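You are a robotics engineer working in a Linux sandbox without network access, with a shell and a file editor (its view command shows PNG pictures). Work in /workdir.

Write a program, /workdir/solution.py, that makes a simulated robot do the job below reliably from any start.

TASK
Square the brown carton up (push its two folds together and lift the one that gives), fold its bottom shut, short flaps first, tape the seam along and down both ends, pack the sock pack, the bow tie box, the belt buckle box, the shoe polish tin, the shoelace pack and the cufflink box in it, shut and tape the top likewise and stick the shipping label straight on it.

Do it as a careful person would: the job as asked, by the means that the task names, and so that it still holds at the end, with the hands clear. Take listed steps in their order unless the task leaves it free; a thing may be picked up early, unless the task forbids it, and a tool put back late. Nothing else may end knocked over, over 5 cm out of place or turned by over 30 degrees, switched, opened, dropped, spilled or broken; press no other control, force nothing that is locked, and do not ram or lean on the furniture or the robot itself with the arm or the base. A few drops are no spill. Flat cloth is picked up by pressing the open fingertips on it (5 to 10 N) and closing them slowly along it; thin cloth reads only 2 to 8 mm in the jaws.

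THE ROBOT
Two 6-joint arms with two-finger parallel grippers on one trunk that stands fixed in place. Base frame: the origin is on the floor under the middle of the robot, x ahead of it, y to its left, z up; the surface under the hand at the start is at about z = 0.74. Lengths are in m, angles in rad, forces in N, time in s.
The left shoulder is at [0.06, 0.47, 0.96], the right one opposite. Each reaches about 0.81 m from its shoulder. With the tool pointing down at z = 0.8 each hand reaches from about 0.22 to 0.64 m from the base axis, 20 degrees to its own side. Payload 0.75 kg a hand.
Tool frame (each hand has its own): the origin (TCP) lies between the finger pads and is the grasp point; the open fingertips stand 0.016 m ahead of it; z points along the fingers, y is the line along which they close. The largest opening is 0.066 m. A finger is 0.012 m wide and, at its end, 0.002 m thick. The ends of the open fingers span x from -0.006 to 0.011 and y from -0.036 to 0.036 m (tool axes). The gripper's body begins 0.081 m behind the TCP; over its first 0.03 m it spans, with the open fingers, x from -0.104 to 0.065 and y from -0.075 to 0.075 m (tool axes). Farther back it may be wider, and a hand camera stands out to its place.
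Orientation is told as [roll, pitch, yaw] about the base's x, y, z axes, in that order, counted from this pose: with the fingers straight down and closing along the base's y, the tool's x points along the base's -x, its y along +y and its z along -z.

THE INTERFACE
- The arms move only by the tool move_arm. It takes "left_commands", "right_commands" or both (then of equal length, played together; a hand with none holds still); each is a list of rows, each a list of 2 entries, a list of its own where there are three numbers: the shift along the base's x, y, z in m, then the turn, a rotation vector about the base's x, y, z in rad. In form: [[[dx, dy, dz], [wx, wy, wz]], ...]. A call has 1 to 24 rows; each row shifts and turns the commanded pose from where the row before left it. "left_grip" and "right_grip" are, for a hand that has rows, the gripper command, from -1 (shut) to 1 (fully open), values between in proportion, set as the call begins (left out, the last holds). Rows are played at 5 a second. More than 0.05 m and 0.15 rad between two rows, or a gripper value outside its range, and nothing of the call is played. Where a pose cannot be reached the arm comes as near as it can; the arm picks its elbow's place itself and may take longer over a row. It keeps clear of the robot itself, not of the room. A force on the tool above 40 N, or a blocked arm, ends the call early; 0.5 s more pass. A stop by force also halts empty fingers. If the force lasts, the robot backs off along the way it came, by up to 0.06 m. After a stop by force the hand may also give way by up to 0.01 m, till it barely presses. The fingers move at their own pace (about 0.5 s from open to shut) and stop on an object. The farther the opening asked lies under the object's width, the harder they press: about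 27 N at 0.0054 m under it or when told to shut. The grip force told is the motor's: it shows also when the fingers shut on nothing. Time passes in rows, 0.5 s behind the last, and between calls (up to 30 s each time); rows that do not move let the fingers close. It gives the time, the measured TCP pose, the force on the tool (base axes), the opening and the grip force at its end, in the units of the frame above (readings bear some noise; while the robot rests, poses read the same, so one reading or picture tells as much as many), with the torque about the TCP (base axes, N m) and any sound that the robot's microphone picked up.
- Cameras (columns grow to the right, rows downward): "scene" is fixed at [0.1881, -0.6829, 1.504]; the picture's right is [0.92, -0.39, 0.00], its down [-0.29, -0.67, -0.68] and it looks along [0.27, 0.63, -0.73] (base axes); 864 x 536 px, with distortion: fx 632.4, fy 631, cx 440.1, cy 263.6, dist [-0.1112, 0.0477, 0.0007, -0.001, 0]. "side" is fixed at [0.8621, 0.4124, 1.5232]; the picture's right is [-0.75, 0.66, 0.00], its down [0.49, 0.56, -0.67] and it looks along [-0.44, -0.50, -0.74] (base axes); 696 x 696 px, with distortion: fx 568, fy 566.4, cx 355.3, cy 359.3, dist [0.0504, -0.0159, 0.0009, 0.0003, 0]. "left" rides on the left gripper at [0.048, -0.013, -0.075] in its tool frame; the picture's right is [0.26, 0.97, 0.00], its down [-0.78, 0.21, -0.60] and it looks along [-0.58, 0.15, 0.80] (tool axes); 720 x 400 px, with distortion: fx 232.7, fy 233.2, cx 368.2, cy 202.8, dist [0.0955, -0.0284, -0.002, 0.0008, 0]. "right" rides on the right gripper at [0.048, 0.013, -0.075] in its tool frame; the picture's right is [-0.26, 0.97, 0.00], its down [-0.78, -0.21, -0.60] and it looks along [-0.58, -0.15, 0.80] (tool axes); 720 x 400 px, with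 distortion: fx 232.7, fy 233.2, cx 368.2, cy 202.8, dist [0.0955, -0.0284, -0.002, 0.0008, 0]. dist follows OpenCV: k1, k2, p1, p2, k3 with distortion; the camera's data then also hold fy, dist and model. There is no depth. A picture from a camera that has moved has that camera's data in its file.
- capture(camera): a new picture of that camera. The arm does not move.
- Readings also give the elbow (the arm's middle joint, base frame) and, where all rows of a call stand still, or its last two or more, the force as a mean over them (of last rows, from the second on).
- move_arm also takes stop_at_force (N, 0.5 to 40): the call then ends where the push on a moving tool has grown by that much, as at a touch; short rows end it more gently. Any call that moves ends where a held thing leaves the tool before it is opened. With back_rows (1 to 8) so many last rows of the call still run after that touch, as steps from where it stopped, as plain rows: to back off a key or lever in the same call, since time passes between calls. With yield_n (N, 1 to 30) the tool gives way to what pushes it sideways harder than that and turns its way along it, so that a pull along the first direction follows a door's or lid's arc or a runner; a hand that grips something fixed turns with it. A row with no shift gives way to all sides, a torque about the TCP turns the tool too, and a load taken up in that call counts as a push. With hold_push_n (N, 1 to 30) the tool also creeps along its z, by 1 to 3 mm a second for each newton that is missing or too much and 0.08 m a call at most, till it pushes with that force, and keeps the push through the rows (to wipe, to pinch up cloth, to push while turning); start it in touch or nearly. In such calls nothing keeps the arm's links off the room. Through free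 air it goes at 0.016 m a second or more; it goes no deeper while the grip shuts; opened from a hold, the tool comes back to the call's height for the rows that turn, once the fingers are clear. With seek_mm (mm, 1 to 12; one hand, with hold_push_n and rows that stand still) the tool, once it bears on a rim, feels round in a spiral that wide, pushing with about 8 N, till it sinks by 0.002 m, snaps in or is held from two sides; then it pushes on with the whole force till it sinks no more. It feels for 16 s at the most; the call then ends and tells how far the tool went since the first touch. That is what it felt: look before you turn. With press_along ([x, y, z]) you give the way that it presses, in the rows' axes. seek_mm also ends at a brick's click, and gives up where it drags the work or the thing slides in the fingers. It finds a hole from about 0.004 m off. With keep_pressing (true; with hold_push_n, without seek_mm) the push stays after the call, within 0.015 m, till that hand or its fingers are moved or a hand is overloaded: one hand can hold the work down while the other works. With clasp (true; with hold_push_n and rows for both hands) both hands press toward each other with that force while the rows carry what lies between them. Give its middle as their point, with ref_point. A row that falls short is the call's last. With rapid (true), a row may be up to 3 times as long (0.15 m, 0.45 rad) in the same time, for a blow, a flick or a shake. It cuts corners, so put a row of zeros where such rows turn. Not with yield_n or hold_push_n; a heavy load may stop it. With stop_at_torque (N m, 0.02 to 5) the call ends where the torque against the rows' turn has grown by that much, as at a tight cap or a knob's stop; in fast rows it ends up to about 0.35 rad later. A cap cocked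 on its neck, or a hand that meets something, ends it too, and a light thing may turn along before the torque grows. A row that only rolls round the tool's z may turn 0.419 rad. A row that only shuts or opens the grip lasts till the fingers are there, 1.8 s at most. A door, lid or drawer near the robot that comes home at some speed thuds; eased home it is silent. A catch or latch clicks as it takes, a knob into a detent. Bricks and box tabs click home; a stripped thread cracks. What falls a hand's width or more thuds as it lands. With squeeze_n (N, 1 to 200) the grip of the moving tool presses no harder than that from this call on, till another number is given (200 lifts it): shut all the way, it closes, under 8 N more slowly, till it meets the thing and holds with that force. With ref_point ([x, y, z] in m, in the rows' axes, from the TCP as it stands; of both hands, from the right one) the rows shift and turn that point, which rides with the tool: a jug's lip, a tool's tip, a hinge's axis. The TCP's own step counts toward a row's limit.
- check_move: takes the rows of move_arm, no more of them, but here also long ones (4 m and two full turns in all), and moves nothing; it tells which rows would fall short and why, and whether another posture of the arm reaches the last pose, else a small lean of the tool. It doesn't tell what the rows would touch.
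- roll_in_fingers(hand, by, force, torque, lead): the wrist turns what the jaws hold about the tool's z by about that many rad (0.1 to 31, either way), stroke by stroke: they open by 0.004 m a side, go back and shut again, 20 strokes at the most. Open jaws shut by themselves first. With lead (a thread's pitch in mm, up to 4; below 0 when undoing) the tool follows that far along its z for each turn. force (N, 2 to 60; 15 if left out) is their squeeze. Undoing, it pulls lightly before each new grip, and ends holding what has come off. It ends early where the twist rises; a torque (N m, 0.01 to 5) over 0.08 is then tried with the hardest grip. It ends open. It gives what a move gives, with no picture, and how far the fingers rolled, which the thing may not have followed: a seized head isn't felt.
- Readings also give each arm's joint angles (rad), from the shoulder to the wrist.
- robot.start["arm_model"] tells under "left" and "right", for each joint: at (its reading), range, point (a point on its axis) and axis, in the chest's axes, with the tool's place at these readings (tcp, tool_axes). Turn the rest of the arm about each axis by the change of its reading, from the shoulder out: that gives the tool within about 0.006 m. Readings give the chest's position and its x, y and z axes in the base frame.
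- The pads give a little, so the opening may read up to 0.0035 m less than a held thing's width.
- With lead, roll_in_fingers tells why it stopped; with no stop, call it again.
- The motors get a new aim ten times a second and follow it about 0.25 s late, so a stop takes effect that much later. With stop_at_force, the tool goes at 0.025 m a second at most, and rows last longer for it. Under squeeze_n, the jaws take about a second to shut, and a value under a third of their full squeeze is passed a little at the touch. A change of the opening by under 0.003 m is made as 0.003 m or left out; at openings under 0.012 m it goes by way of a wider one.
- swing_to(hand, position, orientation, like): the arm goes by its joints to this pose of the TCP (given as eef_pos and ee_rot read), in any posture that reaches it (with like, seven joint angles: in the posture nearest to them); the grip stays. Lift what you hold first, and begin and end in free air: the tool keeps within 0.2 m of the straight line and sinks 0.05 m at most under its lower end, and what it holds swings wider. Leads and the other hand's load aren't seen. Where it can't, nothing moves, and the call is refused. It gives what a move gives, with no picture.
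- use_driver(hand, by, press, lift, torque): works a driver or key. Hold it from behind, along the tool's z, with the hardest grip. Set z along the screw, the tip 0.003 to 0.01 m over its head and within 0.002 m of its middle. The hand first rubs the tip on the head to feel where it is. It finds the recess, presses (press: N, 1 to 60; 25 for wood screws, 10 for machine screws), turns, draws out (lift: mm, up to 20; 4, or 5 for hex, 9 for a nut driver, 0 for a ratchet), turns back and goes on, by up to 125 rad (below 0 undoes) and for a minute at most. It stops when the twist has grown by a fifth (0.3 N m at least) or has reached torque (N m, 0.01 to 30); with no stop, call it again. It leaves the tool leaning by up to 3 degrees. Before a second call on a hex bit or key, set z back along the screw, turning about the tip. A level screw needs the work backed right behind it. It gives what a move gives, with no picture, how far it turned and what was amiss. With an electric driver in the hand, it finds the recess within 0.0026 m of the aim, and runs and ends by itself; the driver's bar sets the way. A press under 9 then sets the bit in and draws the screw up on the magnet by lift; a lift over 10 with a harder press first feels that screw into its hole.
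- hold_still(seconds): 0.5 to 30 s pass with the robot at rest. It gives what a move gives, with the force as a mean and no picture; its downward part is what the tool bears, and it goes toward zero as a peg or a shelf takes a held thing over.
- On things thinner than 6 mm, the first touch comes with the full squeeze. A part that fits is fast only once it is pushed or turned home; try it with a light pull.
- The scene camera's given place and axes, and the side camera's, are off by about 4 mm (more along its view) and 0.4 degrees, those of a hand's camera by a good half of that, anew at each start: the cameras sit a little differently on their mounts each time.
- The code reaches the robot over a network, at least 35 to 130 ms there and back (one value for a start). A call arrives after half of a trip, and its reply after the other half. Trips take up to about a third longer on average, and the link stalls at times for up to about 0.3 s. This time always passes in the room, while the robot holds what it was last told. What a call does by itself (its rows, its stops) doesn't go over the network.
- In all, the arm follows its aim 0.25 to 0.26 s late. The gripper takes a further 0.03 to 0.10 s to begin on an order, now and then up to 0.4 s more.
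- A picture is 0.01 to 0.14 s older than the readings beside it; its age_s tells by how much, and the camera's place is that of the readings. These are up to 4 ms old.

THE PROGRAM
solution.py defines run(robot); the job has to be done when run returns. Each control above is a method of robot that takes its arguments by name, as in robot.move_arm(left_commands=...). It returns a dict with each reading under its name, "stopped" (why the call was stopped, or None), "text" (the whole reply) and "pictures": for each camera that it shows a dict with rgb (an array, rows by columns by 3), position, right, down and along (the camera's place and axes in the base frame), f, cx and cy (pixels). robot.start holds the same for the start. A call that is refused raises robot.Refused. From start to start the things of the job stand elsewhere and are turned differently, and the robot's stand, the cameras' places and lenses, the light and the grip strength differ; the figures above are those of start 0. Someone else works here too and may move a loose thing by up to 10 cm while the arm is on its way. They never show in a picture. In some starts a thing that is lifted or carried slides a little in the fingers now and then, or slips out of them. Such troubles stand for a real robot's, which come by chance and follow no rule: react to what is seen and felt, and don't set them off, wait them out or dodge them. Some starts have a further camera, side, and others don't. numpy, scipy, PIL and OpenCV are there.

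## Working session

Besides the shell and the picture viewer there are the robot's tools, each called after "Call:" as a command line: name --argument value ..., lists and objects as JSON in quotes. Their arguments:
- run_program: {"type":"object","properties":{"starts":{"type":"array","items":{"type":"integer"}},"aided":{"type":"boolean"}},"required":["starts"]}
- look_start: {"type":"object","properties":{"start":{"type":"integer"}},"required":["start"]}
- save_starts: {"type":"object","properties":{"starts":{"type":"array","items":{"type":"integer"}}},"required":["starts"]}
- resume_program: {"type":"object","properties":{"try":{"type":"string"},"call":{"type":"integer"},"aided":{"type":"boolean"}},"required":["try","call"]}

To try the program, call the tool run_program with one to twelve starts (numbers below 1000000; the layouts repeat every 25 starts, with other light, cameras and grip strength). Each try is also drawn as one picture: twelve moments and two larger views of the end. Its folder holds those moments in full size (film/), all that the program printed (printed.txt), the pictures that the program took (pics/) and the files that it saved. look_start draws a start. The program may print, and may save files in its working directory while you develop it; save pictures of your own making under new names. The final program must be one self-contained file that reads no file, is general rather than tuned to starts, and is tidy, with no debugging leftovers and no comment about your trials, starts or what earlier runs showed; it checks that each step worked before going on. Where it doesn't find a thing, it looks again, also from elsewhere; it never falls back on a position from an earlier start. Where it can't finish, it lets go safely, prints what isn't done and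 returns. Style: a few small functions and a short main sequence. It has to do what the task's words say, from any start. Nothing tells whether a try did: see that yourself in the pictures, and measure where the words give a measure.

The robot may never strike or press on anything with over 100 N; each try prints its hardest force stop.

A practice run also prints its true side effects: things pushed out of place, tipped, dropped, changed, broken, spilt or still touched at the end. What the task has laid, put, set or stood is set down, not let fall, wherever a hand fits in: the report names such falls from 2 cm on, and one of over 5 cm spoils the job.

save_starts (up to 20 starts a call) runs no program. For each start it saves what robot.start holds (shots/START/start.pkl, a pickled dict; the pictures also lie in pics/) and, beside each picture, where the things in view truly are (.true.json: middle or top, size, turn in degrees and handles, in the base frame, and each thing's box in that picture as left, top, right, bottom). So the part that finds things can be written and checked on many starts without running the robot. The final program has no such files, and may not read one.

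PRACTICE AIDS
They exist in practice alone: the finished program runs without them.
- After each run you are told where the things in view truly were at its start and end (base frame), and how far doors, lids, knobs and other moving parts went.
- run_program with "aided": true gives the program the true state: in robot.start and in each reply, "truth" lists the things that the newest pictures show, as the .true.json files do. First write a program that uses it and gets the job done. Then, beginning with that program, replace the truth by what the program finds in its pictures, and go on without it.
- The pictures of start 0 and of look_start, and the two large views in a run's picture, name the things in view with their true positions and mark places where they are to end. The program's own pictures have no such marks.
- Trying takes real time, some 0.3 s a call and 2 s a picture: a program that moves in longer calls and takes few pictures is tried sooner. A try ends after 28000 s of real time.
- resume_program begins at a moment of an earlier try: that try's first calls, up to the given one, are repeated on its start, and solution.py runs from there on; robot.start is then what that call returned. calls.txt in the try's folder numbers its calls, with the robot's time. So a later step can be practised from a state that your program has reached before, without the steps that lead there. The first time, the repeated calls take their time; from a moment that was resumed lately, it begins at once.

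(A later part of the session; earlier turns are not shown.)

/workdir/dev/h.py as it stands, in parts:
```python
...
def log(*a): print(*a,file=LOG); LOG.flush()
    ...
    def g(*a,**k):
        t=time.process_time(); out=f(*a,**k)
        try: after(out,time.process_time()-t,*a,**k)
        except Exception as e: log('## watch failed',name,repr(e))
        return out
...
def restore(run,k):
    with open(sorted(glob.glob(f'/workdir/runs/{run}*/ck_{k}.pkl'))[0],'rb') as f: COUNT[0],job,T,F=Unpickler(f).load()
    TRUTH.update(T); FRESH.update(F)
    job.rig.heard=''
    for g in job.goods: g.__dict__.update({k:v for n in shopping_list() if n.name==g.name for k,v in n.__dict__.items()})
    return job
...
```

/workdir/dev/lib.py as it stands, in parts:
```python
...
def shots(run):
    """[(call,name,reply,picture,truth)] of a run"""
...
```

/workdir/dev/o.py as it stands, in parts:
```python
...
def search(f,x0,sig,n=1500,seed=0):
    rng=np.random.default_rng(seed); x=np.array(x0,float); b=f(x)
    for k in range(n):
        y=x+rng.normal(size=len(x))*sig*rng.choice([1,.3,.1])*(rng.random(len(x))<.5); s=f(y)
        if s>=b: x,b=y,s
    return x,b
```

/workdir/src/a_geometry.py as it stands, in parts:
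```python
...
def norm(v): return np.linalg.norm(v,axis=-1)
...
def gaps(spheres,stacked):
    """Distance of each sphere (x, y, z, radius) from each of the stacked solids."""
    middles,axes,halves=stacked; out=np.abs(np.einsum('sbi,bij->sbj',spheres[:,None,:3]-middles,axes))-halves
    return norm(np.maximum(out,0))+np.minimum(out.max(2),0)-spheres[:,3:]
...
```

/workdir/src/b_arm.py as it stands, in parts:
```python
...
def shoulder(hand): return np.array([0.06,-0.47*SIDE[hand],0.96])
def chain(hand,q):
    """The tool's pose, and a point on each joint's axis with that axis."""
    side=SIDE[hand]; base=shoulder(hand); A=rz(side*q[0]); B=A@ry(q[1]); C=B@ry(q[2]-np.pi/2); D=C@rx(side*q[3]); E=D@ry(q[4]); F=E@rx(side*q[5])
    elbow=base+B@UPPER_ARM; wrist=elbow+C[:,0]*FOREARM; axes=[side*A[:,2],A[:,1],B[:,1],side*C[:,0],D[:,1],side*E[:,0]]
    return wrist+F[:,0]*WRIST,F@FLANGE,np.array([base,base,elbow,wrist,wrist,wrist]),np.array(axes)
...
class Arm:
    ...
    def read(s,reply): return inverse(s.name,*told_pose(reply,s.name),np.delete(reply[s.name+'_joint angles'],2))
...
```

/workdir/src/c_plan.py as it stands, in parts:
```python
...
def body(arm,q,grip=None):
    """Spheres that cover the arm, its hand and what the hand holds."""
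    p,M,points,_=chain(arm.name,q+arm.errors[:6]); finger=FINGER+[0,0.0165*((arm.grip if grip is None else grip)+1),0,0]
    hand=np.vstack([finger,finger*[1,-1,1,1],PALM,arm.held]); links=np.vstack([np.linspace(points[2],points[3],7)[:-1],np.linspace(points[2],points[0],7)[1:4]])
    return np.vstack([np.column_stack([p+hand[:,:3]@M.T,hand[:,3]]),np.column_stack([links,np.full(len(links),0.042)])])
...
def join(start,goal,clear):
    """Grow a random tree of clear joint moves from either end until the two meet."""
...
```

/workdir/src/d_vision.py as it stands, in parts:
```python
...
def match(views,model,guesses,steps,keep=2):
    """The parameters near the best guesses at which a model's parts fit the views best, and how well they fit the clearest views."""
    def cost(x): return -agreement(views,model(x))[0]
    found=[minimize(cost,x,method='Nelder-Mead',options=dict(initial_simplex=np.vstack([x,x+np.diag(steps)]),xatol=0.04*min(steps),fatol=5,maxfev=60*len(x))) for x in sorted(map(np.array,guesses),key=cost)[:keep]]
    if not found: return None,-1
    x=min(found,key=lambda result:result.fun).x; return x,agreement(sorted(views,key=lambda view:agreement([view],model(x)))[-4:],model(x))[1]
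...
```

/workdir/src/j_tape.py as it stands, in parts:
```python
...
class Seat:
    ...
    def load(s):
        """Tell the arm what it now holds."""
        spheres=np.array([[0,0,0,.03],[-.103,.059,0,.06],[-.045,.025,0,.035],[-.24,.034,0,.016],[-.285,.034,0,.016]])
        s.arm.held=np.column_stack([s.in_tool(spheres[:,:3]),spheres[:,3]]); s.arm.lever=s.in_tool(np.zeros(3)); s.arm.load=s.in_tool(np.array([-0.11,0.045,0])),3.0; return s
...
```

Call:
run_program --starts '[26,27,29,36,38,44]' --aided true

```text
start 26: the program ran to its end; ended at 4031 s after 2091 calls; force stops 0; side effects: none; picture: runs/081_start26/film.png
truly, at the start (base frame, m): brown carton middle [0.468, -0.1, 0.742], turned -65.0 degrees; sock pack middle [0.352, 0.13, 0.759], turned -177.0 degrees; brown carton inside top [0.425, -0.12, 0.828], turned -65.0 degrees; bow tie box middle [0.463, 0.122, 0.753], turned -141.0 degrees; belt buckle box middle [0.427, 0.224, 0.752], turned 52.0 degrees; shoe polish tin middle [0.511, 0.233, 0.751], turned -92.0 degrees; shoelace pack middle [0.561, 0.13, 0.75], turned -71.0 degrees; cufflink box middle [0.312, 0.27, 0.755], turned -97.0 degrees; shipping label middle [0.649, 0.141, 0.815], turned -82.0 degrees; small sail middle [0.405, 0.331, 0.779], turned -90.0 degrees; brown carton left bottom flap middle [0.369, -0.108, 0.749], turned to 0.0 degrees (shut 90.0, open 0.0); small sail middle [0.405, 0.386, 0.779], turned -90.0 degrees; brown carton front bottom flap middle [0.381, -0.141, 0.742], turned to 0.0 degrees (shut 90.0, open 0.0); topmast middle [0.54, 0.305, 0.783], turned -70.0 degrees; brown carton left wall middle [0.453, -0.069, 0.749], turned to 2.0 degrees (shut 90.0, open 0.0); sail stand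 middle [0.405, 0.385, 0.77], turned -90.0 degrees
truly, at the end (base frame, m): brown carton middle [0.341, -0.149, 0.879], turned -32.0 degrees; sock pack middle [0.352, 0.13, 0.759], turned -177.0 degrees; brown carton inside top [0.387, -0.075, 0.926], turned -32.0 degrees; bow tie box middle [0.651, 0.266, 0.753], turned -18.0 degrees; belt buckle box middle [0.427, 0.224, 0.752], turned 52.0 degrees; shoe polish tin middle [0.511, 0.233, 0.751], turned -92.0 degrees; shoelace pack middle [0.561, 0.13, 0.75], turned -71.0 degrees; cufflink box middle [0.312, 0.27, 0.755], turned -97.0 degrees; shipping label middle [0.649, 0.141, 0.815], turned -82.0 degrees; lifeboat middle [0.355, 0.715, 0.748], turned -100.0 degrees; ship cabin middle [0.37, 0.865, 0.759], turned -82.0 degrees; model cannon middle [0.356, 0.582, 0.751], turned -115.0 degrees; large sail middle [0.405, 0.981, 0.784], turned -90.0 degrees
truly, parts that move: brown carton left bottom flap turns from 90 (shut) to 0 (open) degrees: 0 at the start, 0 to 155 on the way, 92.1 at the end; brown carton front bottom flap turns from 90 (shut) to 0 (open) degrees: 0 at the start, -38.2 to 90.4 on the way, 90.3 at the end; brown carton left wall turns from 90 (shut) to 0 (open) degrees: 2 at the start, 2 to 135 on the way, 88.6 at the end; brown carton back bottom flap turns from 90 (shut) to 0 (open) degrees: 0 at the start, -42.5 to 90.5 on the way, 90.4 at the end; brown carton left top flap turns from 90 (shut) to 0 (open) degrees: 0 at the start, 0 to 0 on the way, 0 at the end; brown carton front top flap turns from 90 (shut) to 0 (open) degrees: 0 at the start, -0.6 to 2 on the way, 1.1 at the end; brown carton back wall turns from 90 (shut) to 0 (open) degrees: 178 at the start, 45 to 178 on the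 way, 91.4 at the end; brown carton right bottom flap turns from 90 (shut) to 0 (open) degrees: -0 at the start, -0 to 162.7 on the way, 94.9 at the end
FAILED 5 tape the bottom Trouble('the tape does not cover the seam and both ends')

start 27: the program ran to its end; ended at 1005 s after 495 calls; force stops 0; side effects: belt buckle box was let fall 3 cm into its place; picture: runs/081_start27/film.png
truly, at the start (base frame, m): brown carton middle [0.355, -0.232, 0.742], turned -87.0 degrees; sock pack middle [0.302, -0.048, 0.759], turned -93.0 degrees; brown carton inside top [0.308, -0.234, 0.828], turned -87.0 degrees; bow tie box middle [0.393, -0.05, 0.753], turned 162.0 degrees; belt buckle box middle [0.618, -0.181, 0.752], turned -121.0 degrees; shoe polish tin middle [0.403, 0.05, 0.751], turned -110.0 degrees; shoelace pack middle [0.497, 0.006, 0.75], turned 146.0 degrees; cufflink box middle [0.287, 0.057, 0.755], turned -97.0 degrees; shipping label middle [0.593, 0.047, 0.815], turned -97.0 degrees; small sail middle [0.355, 0.181, 0.779], turned -90.0 degrees; brown carton back wall middle [0.365, -0.401, 0.752], turned to 178.0 degrees (shut 90.0, open 0.0); brown carton right wall middle [0.367, -0.436, 0.745], turned to 2.0 degrees (shut 90.0, open 0.0); brown carton back top flap middle [0.461, -0.396, 0.752], turned to 0.0 degrees (shut 90.0, open 0.0); brown carton back bottom flap middle [0.269, -0.407, 0.752], turned to 0.0 degrees (shut 90.0, open 0.0); brown carton right top flap middle [0.459, -0.431, 0.745], turned to -0.0 degrees (shut 90.0, open 0.0); brown carton right bottom flap middle [0.275, -0.442, 0.745], turned to -0.0 degrees (shut 90.0, open 0.0)
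truly, at the end (base frame, m): brown carton middle [0.352, -0.243, 0.742], turned -87.0 degrees; sock pack middle [0.6, 0.277, 0.759], turned -20.0 degrees; brown carton inside top [0.305, -0.245, 0.828], turned -87.0 degrees; bow tie box middle [0.606, 0.18, 0.753], turned 152.0 degrees; belt buckle box middle [0.256, 0.367, 0.752], turned 23.0 degrees; shoe polish tin middle [0.263, 0.289, 0.751], turned -52.0 degrees; shoelace pack middle [0.626, 0.373, 0.75], turned -166.0 degrees; cufflink box middle [0.266, 0.106, 0.755], turned 160.0 degrees; shipping label middle [0.593, 0.047, 0.815], turned -97.0 degrees; large sail middle [0.355, 0.831, 0.784], turned -90.0 degrees; ship cabin middle [0.32, 0.715, 0.759], turned -82.0 degrees; sail stand middle [0.355, 0.885, 0.775], turned -90.0 degrees; lifeboat middle [0.305, 0.565, 0.748], turned -100.0 degrees; blue tape gun middle [0.454, -0.601, 0.769], turned 1.0 degrees
truly, parts that move: brown carton back wall turns from 90 (shut) to 0 (open) degrees: 178 at the start, 45 to 178 on the way, 86.4 at the end; brown carton right wall turns from 90 (shut) to 0 (open) degrees: 2 at the start, 2 to 135 on the way, 93.6 at the end; brown carton back top flap turns from 90 (shut) to 0 (open) degrees: 0 at the start, 0 to 0.1 on the way, 0.1 at the end; brown carton back bottom flap turns from 90 (shut) to 0 (open) degrees: 0 at the start, 0 to 0.1 on the way, 0.1 at the end; brown carton right top flap turns from 90 (shut) to 0 (open) degrees: -0 at the start, -0.1 to 0.2 on the way, 0.2 at the end; brown carton right bottom flap turns from 90 (shut) to 0 (open) degrees: -0 at the start, -0.1 to 0.3 on the way, 0.2 at the end; brown carton front bottom flap turns from 90 (shut) to 0 (open) degrees: 0 at the start, 0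 to 0.1 on the way, 0.1 at the end; brown carton left wall turns from 90 (shut) to 0 (open) degrees: 2 at the start, 2 to 93.6 on the way, 93.6 at the end
FAILED 2 stand it bottom up Unreachable('the right arm is held up on its way')

start 29: the program ran to its end; ended at 841 s after 376 calls; force stops 1, the hardest at 40 N; side effects: prize carton left is still touched; picture: runs/081_start29/film.png
truly, at the start (base frame, m): brown carton middle [0.497, -0.168, 0.742], turned -108.0 degrees; sock pack middle [0.299, -0.048, 0.759], turned -53.0 degrees; brown carton inside top [0.452, -0.153, 0.828], turned -108.0 degrees; bow tie box middle [0.384, 0.064, 0.753], turned -101.0 degrees; belt buckle box middle [0.379, 0.183, 0.752], turned 97.0 degrees; shoe polish tin middle [0.48, 0.191, 0.751], turned -98.0 degrees; shoelace pack middle [0.517, 0.055, 0.75], turned -98.0 degrees; cufflink box middle [0.286, 0.1, 0.755], turned -173.0 degrees; shipping label middle [0.635, 0.119, 0.815], turned -75.0 degrees; small sail middle [0.355, 0.281, 0.779], turned -90.0 degrees; small sail middle [0.355, 0.336, 0.779], turned -90.0 degrees; topmast middle [0.49, 0.255, 0.783], turned -70.0 degrees; topmast middle [0.49, 0.315, 0.783], turned -80.0 degrees; sail stand middle [0.355, 0.335, 0.77], turned -90.0 degrees; small sail middle [0.355, 0.391, 0.779], turned -90.0 degrees; topmast middle [0.49, 0.375, 0.783], turned -90.0 degrees
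truly, at the end (base frame, m): brown carton middle [0.266, -0.127, 0.904], turned 58.0 degrees; sock pack middle [0.267, 0.195, 0.759], turned -104.0 degrees; brown carton inside top [0.186, -0.069, 0.896], turned 58.0 degrees; bow tie box middle [0.614, 0.246, 0.753], turned -22.0 degrees; belt buckle box middle [0.379, 0.183, 0.752], turned 97.0 degrees; shoe polish tin middle [0.48, 0.191, 0.751], turned -98.0 degrees; shoelace pack middle [0.522, 0.084, 0.75], turned -40.0 degrees; cufflink box middle [0.286, 0.1, 0.755], turned -173.0 degrees; shipping label middle [0.635, 0.119, 0.815], turned -75.0 degrees; ship cabin middle [0.32, 0.815, 0.759], turned -82.0 degrees; lifeboat middle [0.305, 0.665, 0.748], turned -100.0 degrees; large sail middle [0.355, 0.931, 0.784], turned -90.0 degrees; model cannon middle [0.306, 0.532, 0.751], turned -115.0 degrees; sail stand middle [0.355, 0.985, 0.775], turned -90.0 degrees; ship hull middle [0.5, 0.645, 0.791], turned -90.0 degrees
truly, parts that move: brown carton front bottom flap turns from 90 (shut) to 0 (open) degrees: 0 at the start, -38.3 to 1 on the way, -18 at the end; brown carton left bottom flap turns from 90 (shut) to 0 (open) degrees: 0 at the start, 0 to 10.7 on the way, 1.1 at the end; brown carton back bottom flap turns from 90 (shut) to 0 (open) degrees: 0 at the start, -69.5 to 1 on the way, -37 at the end; brown carton left wall turns from 90 (shut) to 0 (open) degrees: 2 at the start, 2 to 135 on the way, 54.9 at the end; brown carton right bottom flap turns from 90 (shut) to 0 (open) degrees: -0 at the start, -0.9 to 21.5 on the way, 8.9 at the end; brown carton back wall turns from 90 (shut) to 0 (open) degrees: 178 at the start, 45 to 178 on the way, 125.1 at the end; brown carton right wall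 turns from 90 (shut) to 0 (open) degrees: 2 at the start, 2 to 135 on the way, 54.9 at the end; brown carton back top flap turns from 90 (shut) to 0 (open) degrees: 0 at the start, 0 to 0 on the way, 0 at the end
FAILED 4 fold the bottom shut Trouble('the carton does not look as it should')

start 36: the program ran to its end; ended at 2523 s after 1284 calls; force stops 0; side effects: none; picture: runs/081_start36/film.png
truly, at the start (base frame, m): brown carton middle [0.48, -0.085, 0.742], turned -90.0 degrees; sock pack middle [0.356, 0.097, 0.759], turned 85.0 degrees; brown carton inside top [0.433, -0.085, 0.828], turned -90.0 degrees; bow tie box middle [0.44, 0.12, 0.753], turned -92.0 degrees; belt buckle box middle [0.44, 0.227, 0.752], turned -87.0 degrees; shoe polish tin middle [0.507, 0.178, 0.751], turned -87.0 degrees; shoelace pack middle [0.61, 0.275, 0.75], turned 0.0 degrees; cufflink box middle [0.318, 0.214, 0.755], turned 92.0 degrees; shipping label middle [0.64, 0.175, 0.815], turned -90.0 degrees; small sail middle [0.405, 0.331, 0.779], turned -90.0 degrees; small sail middle [0.405, 0.386, 0.779], turned -90.0 degrees; topmast middle [0.54, 0.305, 0.783], turned -70.0 degrees; small sail middle [0.405, 0.441, 0.779], turned -90.0 degrees; brown carton left bottom flap middle [0.388, -0.05, 0.749], turned to 0.0 degrees (shut 90.0, open 0.0); sail stand middle [0.405, 0.385, 0.77], turned -90.0 degrees; brown carton front bottom flap middle [0.384, -0.085, 0.742], turned to 0.0 degrees (shut 90.0, open 0.0)
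truly, at the end (base frame, m): brown carton middle [0.437, -0.011, 0.795], turned -33.0 degrees; sock pack middle [0.409, -0.055, 0.766], turned 146.0 degrees; brown carton inside top [0.389, -0.083, 0.748], turned -33.0 degrees; bow tie box middle [0.373, -0.114, 0.76], turned -34.0 degrees; belt buckle box middle [0.409, -0.055, 0.797], turned 144.0 degrees; shoe polish tin middle [0.405, -0.053, 0.82], turned -40.0 degrees; shoelace pack middle [0.382, -0.121, 0.783], turned -38.0 degrees; cufflink box middle [0.369, -0.11, 0.808], turned -122.0 degrees; shipping label middle [0.413, -0.052, 0.85], turned -123.0 degrees; lifeboat middle [0.355, 0.715, 0.748], turned -100.0 degrees; ship cabin middle [0.37, 0.865, 0.759], turned -82.0 degrees; model cannon middle [0.356, 0.582, 0.751], turned -115.0 degrees; large sail middle [0.405, 0.981, 0.784], turned -90.0 degrees
truly, parts that move: brown carton left bottom flap turns from 90 (shut) to 0 (open) degrees: 0 at the start, 0 to 164.7 on the way, 89.7 at the end; brown carton front bottom flap turns from 90 (shut) to 0 (open) degrees: 0 at the start, -37.2 to 90.9 on the way, 90 at the end; brown carton left wall turns from 90 (shut) to 0 (open) degrees: 2 at the start, 2 to 135 on the way, 89.5 at the end; brown carton back bottom flap turns from 90 (shut) to 0 (open) degrees: 0 at the start, -43 to 90.8 on the way, 90 at the end; brown carton right bottom flap turns from 90 (shut) to 0 (open) degrees: -0 at the start, -0 to 160 on the way, 89.7 at the end; brown carton back wall turns from 90 (shut) to 0 (open) degrees: 178 at the start, 45 to 178 on the way, 90.5 at the end; brown carton right wall turns from 90 (shut) to 0 (open) degrees: 2 at the start, 2 to 135 on the way, 89.5 at the end; brown carton back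 top flap turns from 90 (shut) to 0 (open) degrees: 0 at the start, -37.5 to 90.6 on the way, 90 at the end
done 12

start 38: the program ran to its end; ended at 1694 s after 949 calls; force stops 0; side effects: none; picture: runs/081_start38/film.png
truly, at the start (base frame, m): brown carton middle [0.428, -0.172, 0.742], turned -110.0 degrees; sock pack middle [0.282, 0.067, 0.759], turned -23.0 degrees; brown carton inside top [0.384, -0.156, 0.828], turned -110.0 degrees; bow tie box middle [0.387, 0.084, 0.753], turned -91.0 degrees; belt buckle box middle [0.398, 0.194, 0.752], turned 168.0 degrees; shoe polish tin middle [0.498, 0.154, 0.751], turned -150.0 degrees; shoelace pack middle [0.515, 0.02, 0.75], turned 21.0 degrees; cufflink box middle [0.315, 0.19, 0.755], turned -69.0 degrees; shipping label middle [0.618, 0.166, 0.815], turned -108.0 degrees; small sail middle [0.355, 0.281, 0.779], turned -90.0 degrees; topmast middle [0.49, 0.255, 0.783], turned -70.0 degrees; small sail middle [0.355, 0.336, 0.779], turned -90.0 degrees; topmast middle [0.49, 0.315, 0.783], turned -80.0 degrees; sail stand middle [0.355, 0.335, 0.77], turned -90.0 degrees; brown carton left bottom flap middle [0.354, -0.107, 0.749], turned to 0.0 degrees (shut 90.0, open 0.0); small sail middle [0.355, 0.391, 0.779], turned -90.0 degrees
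truly, at the end (base frame, m): brown carton middle [0.435, -0.003, 0.795], turned -36.0 degrees; sock pack middle [0.27, 0.451, 0.759], turned -136.0 degrees; brown carton inside top [0.384, -0.073, 0.748], turned -36.0 degrees; bow tie box middle [0.366, -0.102, 0.761], turned -36.0 degrees; belt buckle box middle [0.398, 0.194, 0.752], turned 168.0 degrees; shoe polish tin middle [0.498, 0.154, 0.751], turned -150.0 degrees; shoelace pack middle [0.559, 0.051, 0.75], turned -13.0 degrees; cufflink box middle [0.315, 0.19, 0.755], turned -69.0 degrees; shipping label middle [0.618, 0.166, 0.815], turned -108.0 degrees; ship cabin middle [0.32, 0.815, 0.759], turned -82.0 degrees; lifeboat middle [0.305, 0.665, 0.748], turned -100.0 degrees; large sail middle [0.355, 0.931, 0.784], turned -90.0 degrees; model cannon middle [0.306, 0.532, 0.751], turned -115.0 degrees; sail stand middle [0.355, 0.985, 0.775], turned -90.0 degrees; ship hull middle [0.5, 0.645, 0.791], turned -90.0 degrees
truly, parts that move: brown carton left bottom flap turns from 90 (shut) to 0 (open) degrees: 0 at the start, 0 to 159.7 on the way, 90.3 at the end; brown carton front bottom flap turns from 90 (shut) to 0 (open) degrees: 0 at the start, -38.5 to 90.6 on the way, 90.3 at the end; brown carton left wall turns from 90 (shut) to 0 (open) degrees: 2 at the start, 2 to 93.7 on the way, 89.5 at the end; brown carton back bottom flap turns from 90 (shut) to 0 (open) degrees: 0 at the start, -40.4 to 90.6 on the way, 90.2 at the end; brown carton back wall turns from 90 (shut) to 0 (open) degrees: 178 at the start, 45 to 178 on the way, 90.5 at the end; brown carton right wall turns from 90 (shut) to 0 (open) degrees: 2 at the start, 2 to 135 on the way, 89.5 at the end; brown carton right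 bottom flap turns from 90 (shut) to 0 (open) degrees: -0 at the start, -0 to 163.1 on the way, 90.4 at the end; brown carton back top flap turns from 90 (shut) to 0 (open) degrees: 0 at the start, -39 to 0.9 on the way, -16.3 at the end
FAILED 9 pack the goods Trouble('the sock pack could not be picked up')

start 44: the program ran to its end; ended at 2237 s after 1145 calls; force stops 0; side effects: none; picture: runs/081_start44/film.png
truly, at the start (base frame, m): brown carton middle [0.537, -0.216, 0.742], turned -93.0 degrees; sock pack middle [0.355, 0.02, 0.759], turned -87.0 degrees; brown carton inside top [0.49, -0.214, 0.828], turned -93.0 degrees; bow tie box middle [0.44, 0.02, 0.753], turned -92.0 degrees; belt buckle box middle [0.44, 0.127, 0.752], turned -87.0 degrees; shoe polish tin middle [0.544, 0.137, 0.751], turned -33.0 degrees; shoelace pack middle [0.518, 0.02, 0.75], turned -86.0 degrees; cufflink box middle [0.313, 0.129, 0.755], turned 163.0 degrees; shipping label middle [0.64, 0.075, 0.815], turned -90.0 degrees; lifeboat middle [0.355, 0.615, 0.748], turned -100.0 degrees; ship cabin middle [0.37, 0.765, 0.759], turned -82.0 degrees; large sail middle [0.405, 0.881, 0.784], turned -90.0 degrees; ship hull middle [0.55, 0.595, 0.791], turned -90.0 degrees; brown carton front bottom flap middle [0.441, -0.211, 0.742], turned to 0.0 degrees (shut 90.0, open 0.0); brown carton back bottom flap middle [0.432, -0.381, 0.752], turned to 0.0 degrees (shut 90.0, open 0.0); brown carton left bottom flap middle [0.447, -0.176, 0.749], turned to 0.0 degrees (shut 90.0, open 0.0)
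truly, at the end (base frame, m): brown carton middle [0.439, -0.001, 0.795], turned -31.0 degrees; sock pack middle [0.415, -0.043, 0.766], turned -31.0 degrees; brown carton inside top [0.394, -0.075, 0.748], turned -31.0 degrees; bow tie box middle [0.377, -0.103, 0.76], turned -25.0 degrees; belt buckle box middle [0.415, -0.043, 0.797], turned -20.0 degrees; shoe polish tin middle [0.41, -0.042, 0.82], turned -102.0 degrees; shoelace pack middle [0.374, -0.103, 0.783], turned -32.0 degrees; cufflink box middle [0.377, -0.105, 0.808], turned 59.0 degrees; shipping label middle [0.416, -0.037, 0.85], turned -121.0 degrees; ship cabin middle [0.37, 0.765, 0.759], turned -82.0 degrees; large sail middle [0.405, 0.881, 0.784], turned -90.0 degrees; lifeboat middle [0.355, 0.615, 0.748], turned -100.0 degrees; sail stand middle [0.405, 0.935, 0.775], turned -90.0 degrees
truly, parts that move: brown carton front bottom flap turns from 90 (shut) to 0 (open) degrees: 0 at the start, -38.8 to 90.6 on the way, 90 at the end; brown carton back bottom flap turns from 90 (shut) to 0 (open) degrees: 0 at the start, -42.4 to 90.6 on the way, 90 at the end; brown carton left bottom flap turns from 90 (shut) to 0 (open) degrees: 0 at the start, 0 to 160 on the way, 89.7 at the end; brown carton right bottom flap turns from 90 (shut) to 0 (open) degrees: -0 at the start, -0 to 163.2 on the way, 89.7 at the end; brown carton back wall turns from 90 (shut) to 0 (open) degrees: 178 at the start, 45 to 178 on the way, 89.7 at the end; brown carton left wall turns from 90 (shut) to 0 (open) degrees: 2 at the start, 2 to 135 on the way, 90.3 at the end; brown carton right wall turns from 90 (shut) to 0 (open) degrees: 2 at the start, 2 to 135 on the way, 90.3 at the end; brown carton back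 top flap turns from 90 (shut) to 0 (open) degrees: 0 at the start, -38.3 to 90.7 on the way, 90.1 at the end
done 12
```

```bash
cd /workdir; cat > sm <<'E'
#!/bin/bash
# sm RUN: terse summary per try
cd /workdir; for d in runs/$1*; do echo "== $d G=$(python3 - <<P
import pickle
f=open('$d/shots.pkl','rb'); g=0
try:
    while 1: r=pickle.load(f)[2]; g=max(g,r['right_grip_force'])
except EOFError: print(g)
P
)"; python3 - $d/log.txt <<'P'
import sys,re
out=[]
for l in open(sys.argv[1]):
    l=l.rstrip()
    if m:=re.match(r'## STEP (\d+).* at call (\d+)',l): out.append(f'[{m[1]}@{m[2]}]')
    elif m:=re.match(r'## TROUBLE (\d+) \w+\((.*)\) (.*)',l): out.append(f'\n  T{m[1]} {m[2][:60]} {">".join(x for x in m[3].split(">") if x not in ("do","g","run"))[-50:]}\n ')
    elif m:=re.match(r'## (\d+) (gives|roll_up|roll_down|hold_down|set_down|is_packed) False',l): out.append(f'{m[2]}!{m[1]}')
    elif m:=re.match(r'## (\d+) (moved|free_up|slide|put_aside) True',l): out.append(m[2][0].upper())
    elif m:=re.match(r'## (\d+) (tape_gaps) (\d+)',l): out.append('g'+m[3])
    elif m:=re.match(r'## (\d+) label_skew (\S{1,4})',l): out.append('skew'+m[2])
    elif m:=re.match(r'## (\d+) seat \[ ?(\S{4})',l): out.append('seat'+m[2])
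    elif m:=re.match(r'## (\d+) (.*) False \d\.\d\d',l): out.append(f'lost:{m[2][:5]}{m[1]}')
    elif m:=re.match(r'\s+!! (\d+) (.*)',l):
        for k,n in (('40 N','F40'),('blocked','blk'),('left the tool','slip'),('robot.s body','body'),('out of reach','oor'),('thud','thud'),('leant','leant'),('snap','snap')):
            if re.search(k,m[2]): out.append(n+(m[1] if n!='snap' else '')); break
    elif 'refused' in l: out.append('ref')
s=' '+' '.join(out); s=re.sub(r'( ref)+',' ref',s); print(s[:1100])
P
done
E
chmod +x sm; ./sm 081
```

```text
== runs/081_start26 G=33.3
 [0@0] [1@72] P S S S gives!165 [2@222] [3@251] [4@286] [5@365] seat0.24 snap g5 g3 g3 g2 g1 seat0.27 snap g5 g1 g1 g1 g1 seat0.23 snap g3 g2 g2 g1 g1 seat0.12 snap g5 g3 g3 g2 g1 
  T954 'the tape does not cover the seam and both ends' tape
  seat0.25 snap snap snap g5 g2 g2 g1 g1 seat0.19 snap snap g4 g1 g1 g1 g1 seat0.27 snap snap g4 g2 g2 g2 g1 seat0.24 snap snap snap g5 g2 g2 g1 g1 
  T1520 'the tape does not cover the seam and both ends' tape
  seat0.24 snap snap g5 g2 g2 g1 g1 seat0.27 snap snap g4 g2 g2 g2 g1 seat0.23 snap snap g4 g1 g1 g1 g1 seat0.11 snap snap g4 g1 g1 g1 g1 
  T2090 'the tape does not cover the seam and both ends' tape
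 
== runs/081_start27 G=25.2
 [0@0] [1@72] P P P P P S F S F slip228 ref body249 P gives!281 gives!315 gives!349 [2@410] body415 ref body417 ref body419 ref body421 
  T421 'the right arm is held up on its way' stand_up>swing_up>travel
  body448 ref body450 ref body452 ref body454 
  T454 'the right arm is held up on its way' stand_up>swing_up>travel
  body480 ref body482 ref body484 ref body486 
  T489 'the right arm is held up on its way' stand_up>swing_up>travel
 
== runs/081_start29 G=23.8
 [0@0] [1@71] P P P S S [2@219] [3@258] [4@291] F40318 
  T347 'the carton does not look as it should' shut_flaps>look_at_box
  
  T376 'the carton does not look as it should' look_at_box
 
== runs/081_start36 G=24.1
 [0@0] [1@72] P P [2@156] [3@183] [4@217] [5@297] seat0.23 snap g3 g0 [6@427] [7@467] [8@493] [9@526] S F [10@669] [11@746] seat0.25 snap snap snap snap g6 g5 g5 g4 g3 seat0.13 snap snap snap g4 g4 g4 g3 g1 seat0.12 snap snap snap snap g4 g4 g4 g3 g0 [12@1175] ref skew0.85
== runs/081_start38 G=33.0
 [0@0] [1@72] P body113 P P S S gives!203 [2@264] [3@290] [4@324] [5@404] seat0.25 snap g2 g2 g1 g0 [6@543] [7@583] [8@613] [9@648] body673 body683 body693 body703 body713 body723 body733 body743 
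  T749 'the sock pack could not be picked up' pack>stow>take
  body770 body780 body790 body800 body810 body820 body830 body840 
  T846 'the sock pack could not be picked up' pack>stow>take
  body867 body877 body887 body897 body907 body917 body927 body937 
  T946 'the sock pack could not be picked up' pack>stow>take
 
== runs/081_start44 G=32.6
 [0@0] [1@73] P P P P S gives!204 gives!239 gives!274 [2@335] [3@361] [4@396] [5@475] seat0.21 snap g3 g0 [6@599] [7@639] [8@668] [9@702] [10@821] [11@897] seat0.10 snap snap snap leant988 g3 g1 g1 g1 g0 [12@1036] ref skew0.47
```

```bash
cd /workdir && for x in "27 248 250" "27 413 416" "38 112 114" "38 671 674"; do set -- $x; W=200 ./rows 081_start$1 $2 $3 q | grep -v capture; done; grep -h leant runs/081_start44/log.txt; cat > /tmp/a.py <<'E'
exec(open('/workdir/dev/lib.py').read())
import re
job=restore('078_start1',1); rig=job.rig
for f in glob.glob('/workdir/runs/081*/log.txt'):
    L=open(f).read().split('\n'); seen=set()
    for i,l in enumerate(L):
        if "robot's body" in l:
            h='left' if 'left hand out' in l else 'right'; m=next(x for x in L[i::-1] if re.match(r'\d+ [ms] '+h[0],x)); q=np.array(re.search(r' q \[(.*?)\]',m)[1].split(),float)
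            if tuple(q.round(1)) in seen: continue
            seen.add(tuple(q.round(1))); a=rig.arms[h]; a.errors=a.errors*0; b=body(a,q,0); g=gaps(b,DECK)[:,0]; k=g.argmin(); print(f[-16:-8],m.split()[0],h,q,'gap %.3f'%g[k],k,b[k],'wrist',chain(h,q)[2][3])
E
python3 /tmp/a.py
```

```text
248 m l at [.23 .349 .836] err [0 5 -1] w .0494 q [1.24 -.05 2.7 2.18 -.83 -.67] F [2.0, -.1, 2.1]
249 m l at [.256 .361 .81] err [-22 -5 15] w .0494 q [1.08 .08 2.72 1.93 -.7 -.54] F [-.4, -2.9, 3.8]
 !! 249 ["left hand out of reach, approached as far as the arm can: row 4 (row 4: the arm would meet the robot's body; short by .004 m and .0 rad)"]
250 m l at [.258 .363 .81] err [1 2 0] w .0643 q [1.08 .08 2.72 1.93 -.7 -.54] F [1.6, -1.6, -2.4]
413 m r at [.255 -.226 1.032] err [4 -2 -4] w .033 q [1.59 -.11 2.36 -1.32 1.44 1.13] F [.8, -2.4, 1.6]
414 m r at [.143 -.225 .895] err [3 -2 -3] w .033 q [2.05 .02 2.82 -1.6 1.08 1.74] F [-.5, 1.5, 4.1]
415 m r at [.164 -.245 .894] err [-25 30 -22] w .033 q [2.05 .16 2.83 -1.55 1.22 1.74] F [.3, 1.9, 2.5]
 !! 415 ["right hand out of reach, approached as far as the arm can: row 2 (row 2: the arm would meet the robot's body; short by .007 m and .052 rad)"]
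416 !! refused swing_to it found no way there; nothing moved
112 m l at [.258 .452 .806] err [-5 2 -4] w .048 q [.5 -.08 2.8 -.92 .45 2.14] F [-1.6, .0, 3.8]
113 m l at [.263 .451 .787] err [0 1 6] w .048 q [.49 .03 2.81 -1.2 .37 2.44] F [.1, -2.4, 3.0]
 !! 113 ["left hand out of reach, approached as far as the arm can: row 3 (row 3: the arm would meet the robot's body; short by .006 m and .0 rad)"]
114 m l at [.262 .452 .787] err [-2 1 0] w .0642 q [.49 .03 2.81 -1.18 .38 2.42] F [3.4, -3.1, -3.5]
## 672 sock pack True .94 .1s [.261 .451 .765] ERR [-9 0] -0
673 m l at [.233 .423 .858] err [-26 -25 48] w .066 q [.77 -.34 2.74 -.56 .81 2.04] F [-.7, -1.6, 4.6]
 !! 673 ["left hand out of reach, approached as far as the arm can: row 1 (row 1: the arm would meet the robot's body; short by .008 m and .0 rad)"]
674 m l at [.233 .425 .857] err [1 2 0] w .054 q [.75 -.34 2.74 -.56 .8 2.03] F [1.7, -4.2, -1.1]
   !! 988 ['the right upper arm leant on something, up to 4 N']
_start27 249 left [ 1.08  0.08  2.72  1.93 -0.7  -0.54] gap 0.002 24 [0.173 0.319 0.843 0.016] wrist [0.147 0.308 0.972]
_start27 415 right [ 2.05  0.16  2.83 -1.55  1.22  1.74] gap 0.007 16 [ 0.057 -0.276  0.86   0.023] wrist [-0.01  -0.335  0.95 ]
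_start27 448 right [ 2.07  0.21  2.83 -1.5   1.31  1.69] gap 0.005 16 [ 0.067 -0.284  0.858  0.023] wrist [-0.012 -0.337  0.943]
_start38 113 left [ 0.49  0.03  2.81 -1.2   0.37  2.44] gap 0.022 16 [0.191 0.462 0.863 0.023] wrist [0.199 0.396 0.972]
_start38 673 left [ 0.77 -0.34  2.74 -0.56  0.81  2.04] gap 0.048 2 [0.205 0.424 0.875 0.016] wrist [0.174 0.359 1.041]
_start38 683 left [ 0.69 -0.3   2.76 -0.61  0.72  2.02] gap 0.047 3 [0.198 0.42  0.881 0.016] wrist [0.181 0.37  1.031]
_start38 693 left [ 0.75 -0.42  2.78 -0.57  0.78  1.92] gap 0.050 2 [0.205 0.43  0.878 0.016] wrist [0.165 0.372 1.045]
_start38 703 left [ 0.74 -0.39  2.77 -0.57  0.76  1.92] gap 0.050 2 [0.208 0.428 0.875 0.016] wrist [0.169 0.37  1.043]
_start38 723 left [ 0.66 -0.25  2.77 -0.65  0.68  2.05] gap 0.041 3 [0.199 0.425 0.871 0.016] wrist [0.185 0.373 1.022]
_start38 800 left [ 0.71 -0.31  2.75 -0.59  0.75  2.02] gap 0.048 2 [0.212 0.43  0.868 0.016] wrist [0.18  0.366 1.035]
_start38 907 left [ 0.65 -0.25  2.76 -0.65  0.67  2.05] gap 0.045 3 [0.203 0.423 0.873 0.016] wrist [0.188 0.373 1.023]
_start38 917 left [ 0.64 -0.24  2.77 -0.66  0.66  2.05] gap 0.041 3 [0.202 0.426 0.87  0.016] wrist [0.187 0.375 1.02 ]
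```

```bash
cd /workdir && cat >> /tmp/a.py <<'E'
print()
for h,q in [('left',[.49,.03,2.81,-1.2,.37,2.44]),('left',[.77,-.34,2.74,-.56,.81,2.04]),('left',[.66,-.25,2.77,-.65,.68,2.05]),('left',[.75,-.42,2.78,-.57,.78,1.92]),('left',[.5,-.08,2.8,-.92,.45,2.14]),('right',[2.05,.16,2.83,-1.55,1.22,1.74])]:
    q=np.array(q); b=body(rig.arms[h],q,0)[:25]; s=shoulder(h); el=chain(h,q)[2][2]
    ax=np.linspace(s-Z*0.13,s,14); ua=np.linspace(s,el,20)
    for nm,P in (('ped',ax),('upper',ua)):
        d=norm(b[:,None,:3]-P)-b[:,3:]; k,j=np.unravel_index(d.argmin(),d.shape); print(h,nm,'%.3f'%d.min(),k,j,b[k],end=' | ')
    print()
E
python3 /tmp/a.py | tail -6; ./rows 081_start44 985 990 q; ./rows 081_start27 222 232; ls runs/081_start29/film | head -3
```

```text
left ped 0.108 16 3 [0.191 0.462 0.863 0.023] | left upper 0.109 21 3 [0.199 0.396 0.972 0.042] | 
left ped 0.087 16 10 [0.162 0.428 0.934 0.023] | left upper 0.090 16 0 [0.162 0.428 0.934 0.023] | 
left ped 0.092 16 8 [0.172 0.442 0.915 0.023] | left upper 0.101 16 0 [0.172 0.442 0.915 0.023] | 
left ped 0.083 16 11 [0.162 0.44  0.937 0.023] | left upper 0.085 16 0 [0.162 0.44  0.937 0.023] | 
left ped 0.106 16 5 [0.189 0.463 0.883 0.023] | left upper 0.112 21 3 [0.199 0.394 0.99  0.042] | 
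right ped 0.110 21 12 [-0.01  -0.335  0.95   0.042] | right upper 0.104 21 3 [-0.01  -0.335  0.95   0.042] | 
985 m l at [.498 .586 1.032] err [352 -172 0] w .0 q [-.33 -.03 1.8 .18 .82 -.72] F [9.8, 3.2, 2.3]
986 m l at [.146 .756 1.034] err [0 -2 2] w .0 q [-1.3 -.61 2.35 -.01 .7 .01] F [1.5, 5.8, 3.6]
987 m r at [.255 -.248 1.096] err [0 -2 1] w .022 q [1.43 .21 1.89 -1.22 2.14 .01] F [1.8, 8.9, -6.1]
988 m r at [.321 -.28 .935] err [-136 44 -53] w .0216 q [.38 .1 1.99 .45 1.31 .15] F [9.4, 3.4, -6.1]
 !! 988 ['the right upper arm leant on something, up to 4 N']
989 m r at [.455 -.326 .988] err [-3 -1 0] w .0216 q [.02 .06 2.03 1.03 1.01 .21] F [11.3, -.6, -6.3]
990 m r at [.443 -.619 .855] err [-3 0 -1] w .0216 q [-.65 .28 2.46 2.09 .76 .42] F [.7, -1.0, .6]
222 m l at [.44 -.037 .768] err [0 -2 3] w .0659 F [-8.9, 9.2, 4.6]
223 m l at [.438 -.036 .763] err [-1 0 -1] w .0659 F [1.6, -1.0, -2.7]
224 m l at [.439 -.035 .762] err [0 0 -3] w .0659 F [6.5, -5.5, -3.9]
225 m l at [.438 -.034 .763] err [-1 1 -2] w .0659 F [4.6, -4.2, -5.6]
226 m l at [.437 -.035 .765] err [-2 1 0] w .0541 F [-2.6, 3.0, -2.2]
227 m l at [.438 -.035 .766] err [-1 1 1] w .0523 F [-4.0, 4.1, .5]
228 m l at [.436 -.035 .837] err [0 0 0] w .0 F [-7.6, 6.6, .4]
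 !! 228 ['stopped in row 5 (left hand): the held thing left the tool; the commanded pose is now the measured one']
229 m l at [.439 -.037 .845] err [2 -3 8] w .0659 F [8.2, -7.6, -3.7]
230 m l at [.461 .011 .854] err [4 -3 16] w .0659 F [15.1, -12.3, -3.2]
231 capture left
232 capture scene
## 232 belt buckle box True .69 .3s [.436 -.041 1.181] ERR [-2 -4] 1
00_0s.png
01_32s.png
02_89s.png
```

```bash
cd /workdir && ./rows 081_start29 256 330 | grep -v capture | cut -c1-140 | awk 'NR<4 || NR>22' | head -70
```

```text
257 m r at [.13 -.761 1.033] err [-1 1 -2] w .0336 F [-.4, 5.2, -3.1]
## 258 box 270516 U .72 4s [.334 -.143] 8.9 c73 [1 0 1 -2] ERR [-4 -3 0] -.1 | ([.252, -.127, .879], -81.0, 90) wall 73 bot 0 -0 1 -1 top . 
## 258 box 0 L .14 3s [.446 -.158] 2.7 c94 [0 0 -2 0] ERR [194 -26 36] -6.3 | ([.252, -.127, .879], -81.0, 90) wall 73 bot 0 -0 1 -1 top . 0
273 m l at [.449 .032 1.001] err [0 0 -2] push [2. 2.9 -2.2] w .0 F [4.4, -13.4, 3.9]
273 m r at [.319 -.164 .979] err [0 1 0] push [-2.4 -3.4 -0.] w .0025 F [1.5, 8.0, .1]
274 m l at [.451 .035 .998] err [-3 -3 -1] push [2. 2.8 -2.9] w .0 F [5.3, -14.0, 5.2]
274 m r at [.314 -.17 .975] err [-1 0 0] push [-2.6 -3.7 -0.] w .0025 F [11.3, 9.9, -1.9]
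275 m l at [.422 -.007 1.008] err [1 2 2] w .0 F [-8.2, 11.6, -3.5]
275 m r at [.324 -.158 .983] err [0 -1 0] w .0023 F [-5.8, -5.6, .0]
276 m r at [.323 -.158 .981] err [-1 -1 -2] w .0334 F [-6.0, -4.1, -.6]
277 m l at [.422 -.007 1.057] err [1 2 2] w .0 F [-9.8, 12.3, -5.3]
277 m r at [.325 -.186 1.037] err [-3 -1 1] w .0334 F [.3, -.5, -4.1]
278 m l at [.377 .15 1.085] err [0 2 1] w .0 F [8.6, -5.9, 3.0]
280 m l at [.215 .06 1.092] err [1 3 3] w .0 F [1.8, -7.6, 2.0]
282 m l at [.253 .724 1.043] err [108 -33 13] w .0 F [4.5, 5.6, 3.7]
283 m l at [.147 .753 1.031] err [2 -3 2] w .0 F [2.4, 4.4, 3.7]
284 m r at [.331 -.292 1.201] err [-2 -4 1] w .0334 F [3.8, 4.3, 4.9]
285 m r at [.198 -.175 1.083] err [0 -4 -6] w .0334 F [.9, -.1, 4.1]
287 m r at [.346 -.285 1.081] err [0 0 -3] w .0334 F [-7.7, -.7, -3.5]
289 m r at [.229 -.724 1.037] err [98 38 2] w .0334 F [2.4, -4.6, 2.6]
290 m r at [.134 -.758 1.034] err [2 4 0] w .0334 F [1.1, -5.2, 2.2]
## 291 box 185364 U .83 2s [.381 -.069] 53.5 c79 [-16 -1 -19 -1] ERR [-3 -4 0] .5 | ([.32, -.123, .879], -37.0, 90) wall 79 bot -16 -0 -19 -
## STEP 4 fold the bottom shut at call 291 352s
292 m l at [.146 .752 1.03] err [1 -4 0] w .0655 F [2.2, 4.4, 2.7]
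293 m l at [.436 .535 1.054] err [145 472 -6] w .0655 F [-7.1, -1.5, -4.0]
294 m l at [.328 .094 1.061] err [36 31 1] w .0655 F [-3.6, 8.2, -4.7]
295 m l at [.294 .066 1.061] err [3 3 1] w .0655 F [-3.9, 9.3, -4.1]
296 m l at [.244 .038 1.042] err [2 4 2] w .0655 F [-3.4, 9.6, -3.9]
297 m r at [.133 -.758 1.034] err [2 4 -1] w .0 F [3.0, -4.5, 2.6]
298 m r at [.529 -.225 1.047] err [15 -50 7] w .0 F [-12.1, -4.4, -4.6]
299 m r at [.509 -.172 1.042] err [-4 3 2] w .0 F [-12.5, -6.2, -4.2]
300 m l at [.244 .036 .991] err [2 2 1] w .0655 F [1.3, -.9, 4.1]
300 m r at [.51 -.172 .991] err [-4 3 1] w .0 F [.3, 1.1, 3.4]
301 m l at [.257 .028 1.002] err [2 4 2] w .0655 F [-3.7, 9.1, -2.9]
301 m r at [.499 -.165 1.] err [-2 0 0] w .0 F [14.2, 6.0, 1.4]
302 m l at [.262 .02 1.003] err [1 0 -1] w .0655 F [-3.9, 8.5, -3.1]
302 m r at [.494 -.161 1.002] err [-1 0 -1] w .0 F [1.7, 4.9, -.2]
303 m l at [.267 .015 1.005] err [-1 0 -1] w .0655 F [-4.8, 1.2, -3.5]
303 m r at [.489 -.158 1.005] err [0 -1 0] w .0 F [13.1, 6.2, 1.6]
304 m l at [.275 .01 1.005] err [0 1 0] push [1.1 -.8 -.1] w .0655 F [-5.8, 1.1, -2.7]
304 m r at [.481 -.153 1.005] err [-1 -2 -1] push [-1.1 .8 -.1] w .0 F [13.6, 5.3, 1.1]
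305 m l at [.283 .005 1.003] err [0 1 -1] push [2.2 -1.6 -.6] w .0655 F [-6.3, 11.0, -4.1]
305 m r at [.472 -.143 1.009] err [-3 2 4] push [-2.2 1.6 -.6] w .0 F [-9.1, -7.9, -4.2]
306 m l at [.293 -.003 1.] err [2 0 -1] push [3. -2.2 -1.5] w .0655 F [-6.3, 11.1, -2.8]
306 m r at [.463 -.134 .996] err [-4 5 -5] push [-3. 2.2 -1.5] w .0 F [-9.5, -7.7, -2.0]
307 m l at [.297 -.008 .994] err [-2 0 -2] push [2.7 -2. -2.1] w .0653 F [-8.0, 13.1, -2.4]
307 m r at [.461 -.135 .994] err [2 -2 -2] push [-2.7 2. -2.1] w .0 F [-7.7, -7.9, -1.7]
308 m l at [.303 -.014 .988] err [-3 0 -1] push [2.4 -1.8 -2.7] w .0653 F [-7.8, 12.1, -1.7]
308 m r at [.454 -.128 .99] err [2 -1 1] push [-2.4 1.8 -2.7] w .0 F [-6.9, -7.8, .1]
309 m l at [.308 -.02 .982] err [-4 -2 1] push [2. -1.5 -3.1] w .0651 F [-9.1, 11.8, .7]
309 m r at [.454 -.127 .984] err [6 -4 2] push [-2. 1.5 -3.1] w .0 F [-4.5, -7.6, 2.3]
310 m l at [.311 -.024 .974] err [-5 -3 2] push [1.5 -1.1 -3.5] w .0649 F [-9.9, 12.3, 1.3]
310 m r at [.45 -.123 .977] err [6 -4 4] push [-1.5 1.1 -3.5] w .0 F [-2.0, -7.0, 5.1]
311 m l at [.314 -.027 .967] err [-5 -4 4] push [1. -.8 -3.8] w .0646 F [-1.4, 11.4, 4.7]
311 m r at [.447 -.121 .968] err [6 -5 5] push [-1. .8 -3.8] w .0 F [-1.7, -7.6, 7.3]
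312 m l at [.314 -.028 .955] err [-6 -4 2] push [.5 -.4 -4.] w .0646 F [-11.6, 9.2, 5.0]
312 m r at [.447 -.118 .961] err [7 -3 7] push [-.5 .4 -4.] w .0 F [.6, -6.4, 12.0]
313 m l at [.313 -.027 .946] err [-7 -3 1] push [-.1 0. -4.] w .0646 F [-12.9, 11.1, 6.1]
313 m r at [.447 -.119 .956] err [6 -4 11] push [.1 -0. -4.] w .0 F [.2, -6.5, 16.2]
314 m l at [.314 -.026 .94] err [-6 -3 2] push [-.6 .4 -3.9] w .0646 F [-12.5, 9.3, 7.5]
314 m r at [.448 -.117 .95] err [7 -2 12] push [.6 -.4 -3.9] w .0 F [18.4, 5.4, 31.6]
315 m l at [.314 -.022 .93] err [-3 0 -1] push [-1.1 .8 -3.7] w .0646 F [-14.1, 11.4, 6.5]
315 m r at [.449 -.116 .948] err [5 1 18] push [1.1 -.8 -3.7] w .0 F [5.0, -3.0, 34.1]
316 m l at [.313 -.02 .923] err [-1 0 -1] push [-1.6 1.2 -3.4] w .0646 F [-13.5, 1.1, 5.9]
316 m r at [.449 -.114 .947] err [3 4 23] push [1.6 -1.2 -3.4] w .0 F [4.9, -2.4, 35.8]
317 m l at [.312 -.016 .918] err [1 1 -1] push [-2.1 1.5 -3.] w .0649 F [-12.9, 11.9, 5.3]
317 m r at [.449 -.114 .947] err [-1 7 28] push [2.1 -1.5 -3.] w .0 F [-1.3, -12.3, 32.1]
318 m l at [.31 -.014 .914] err [1 1 1] push [-2.5 1.8 -2.6] w .0651 F [.5, -3.7, 2.1]
318 m r at [.45 -.114 .948] err [-3 9 34] push [2.5 -1.8 -2.6] w .0 F [-3.1, -3.4, 2.1]
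 !! 318 ['stopped in row 1 (right hand): the force on the tool passed its limit at 40 N (the readings are from after the stop); the commande
```

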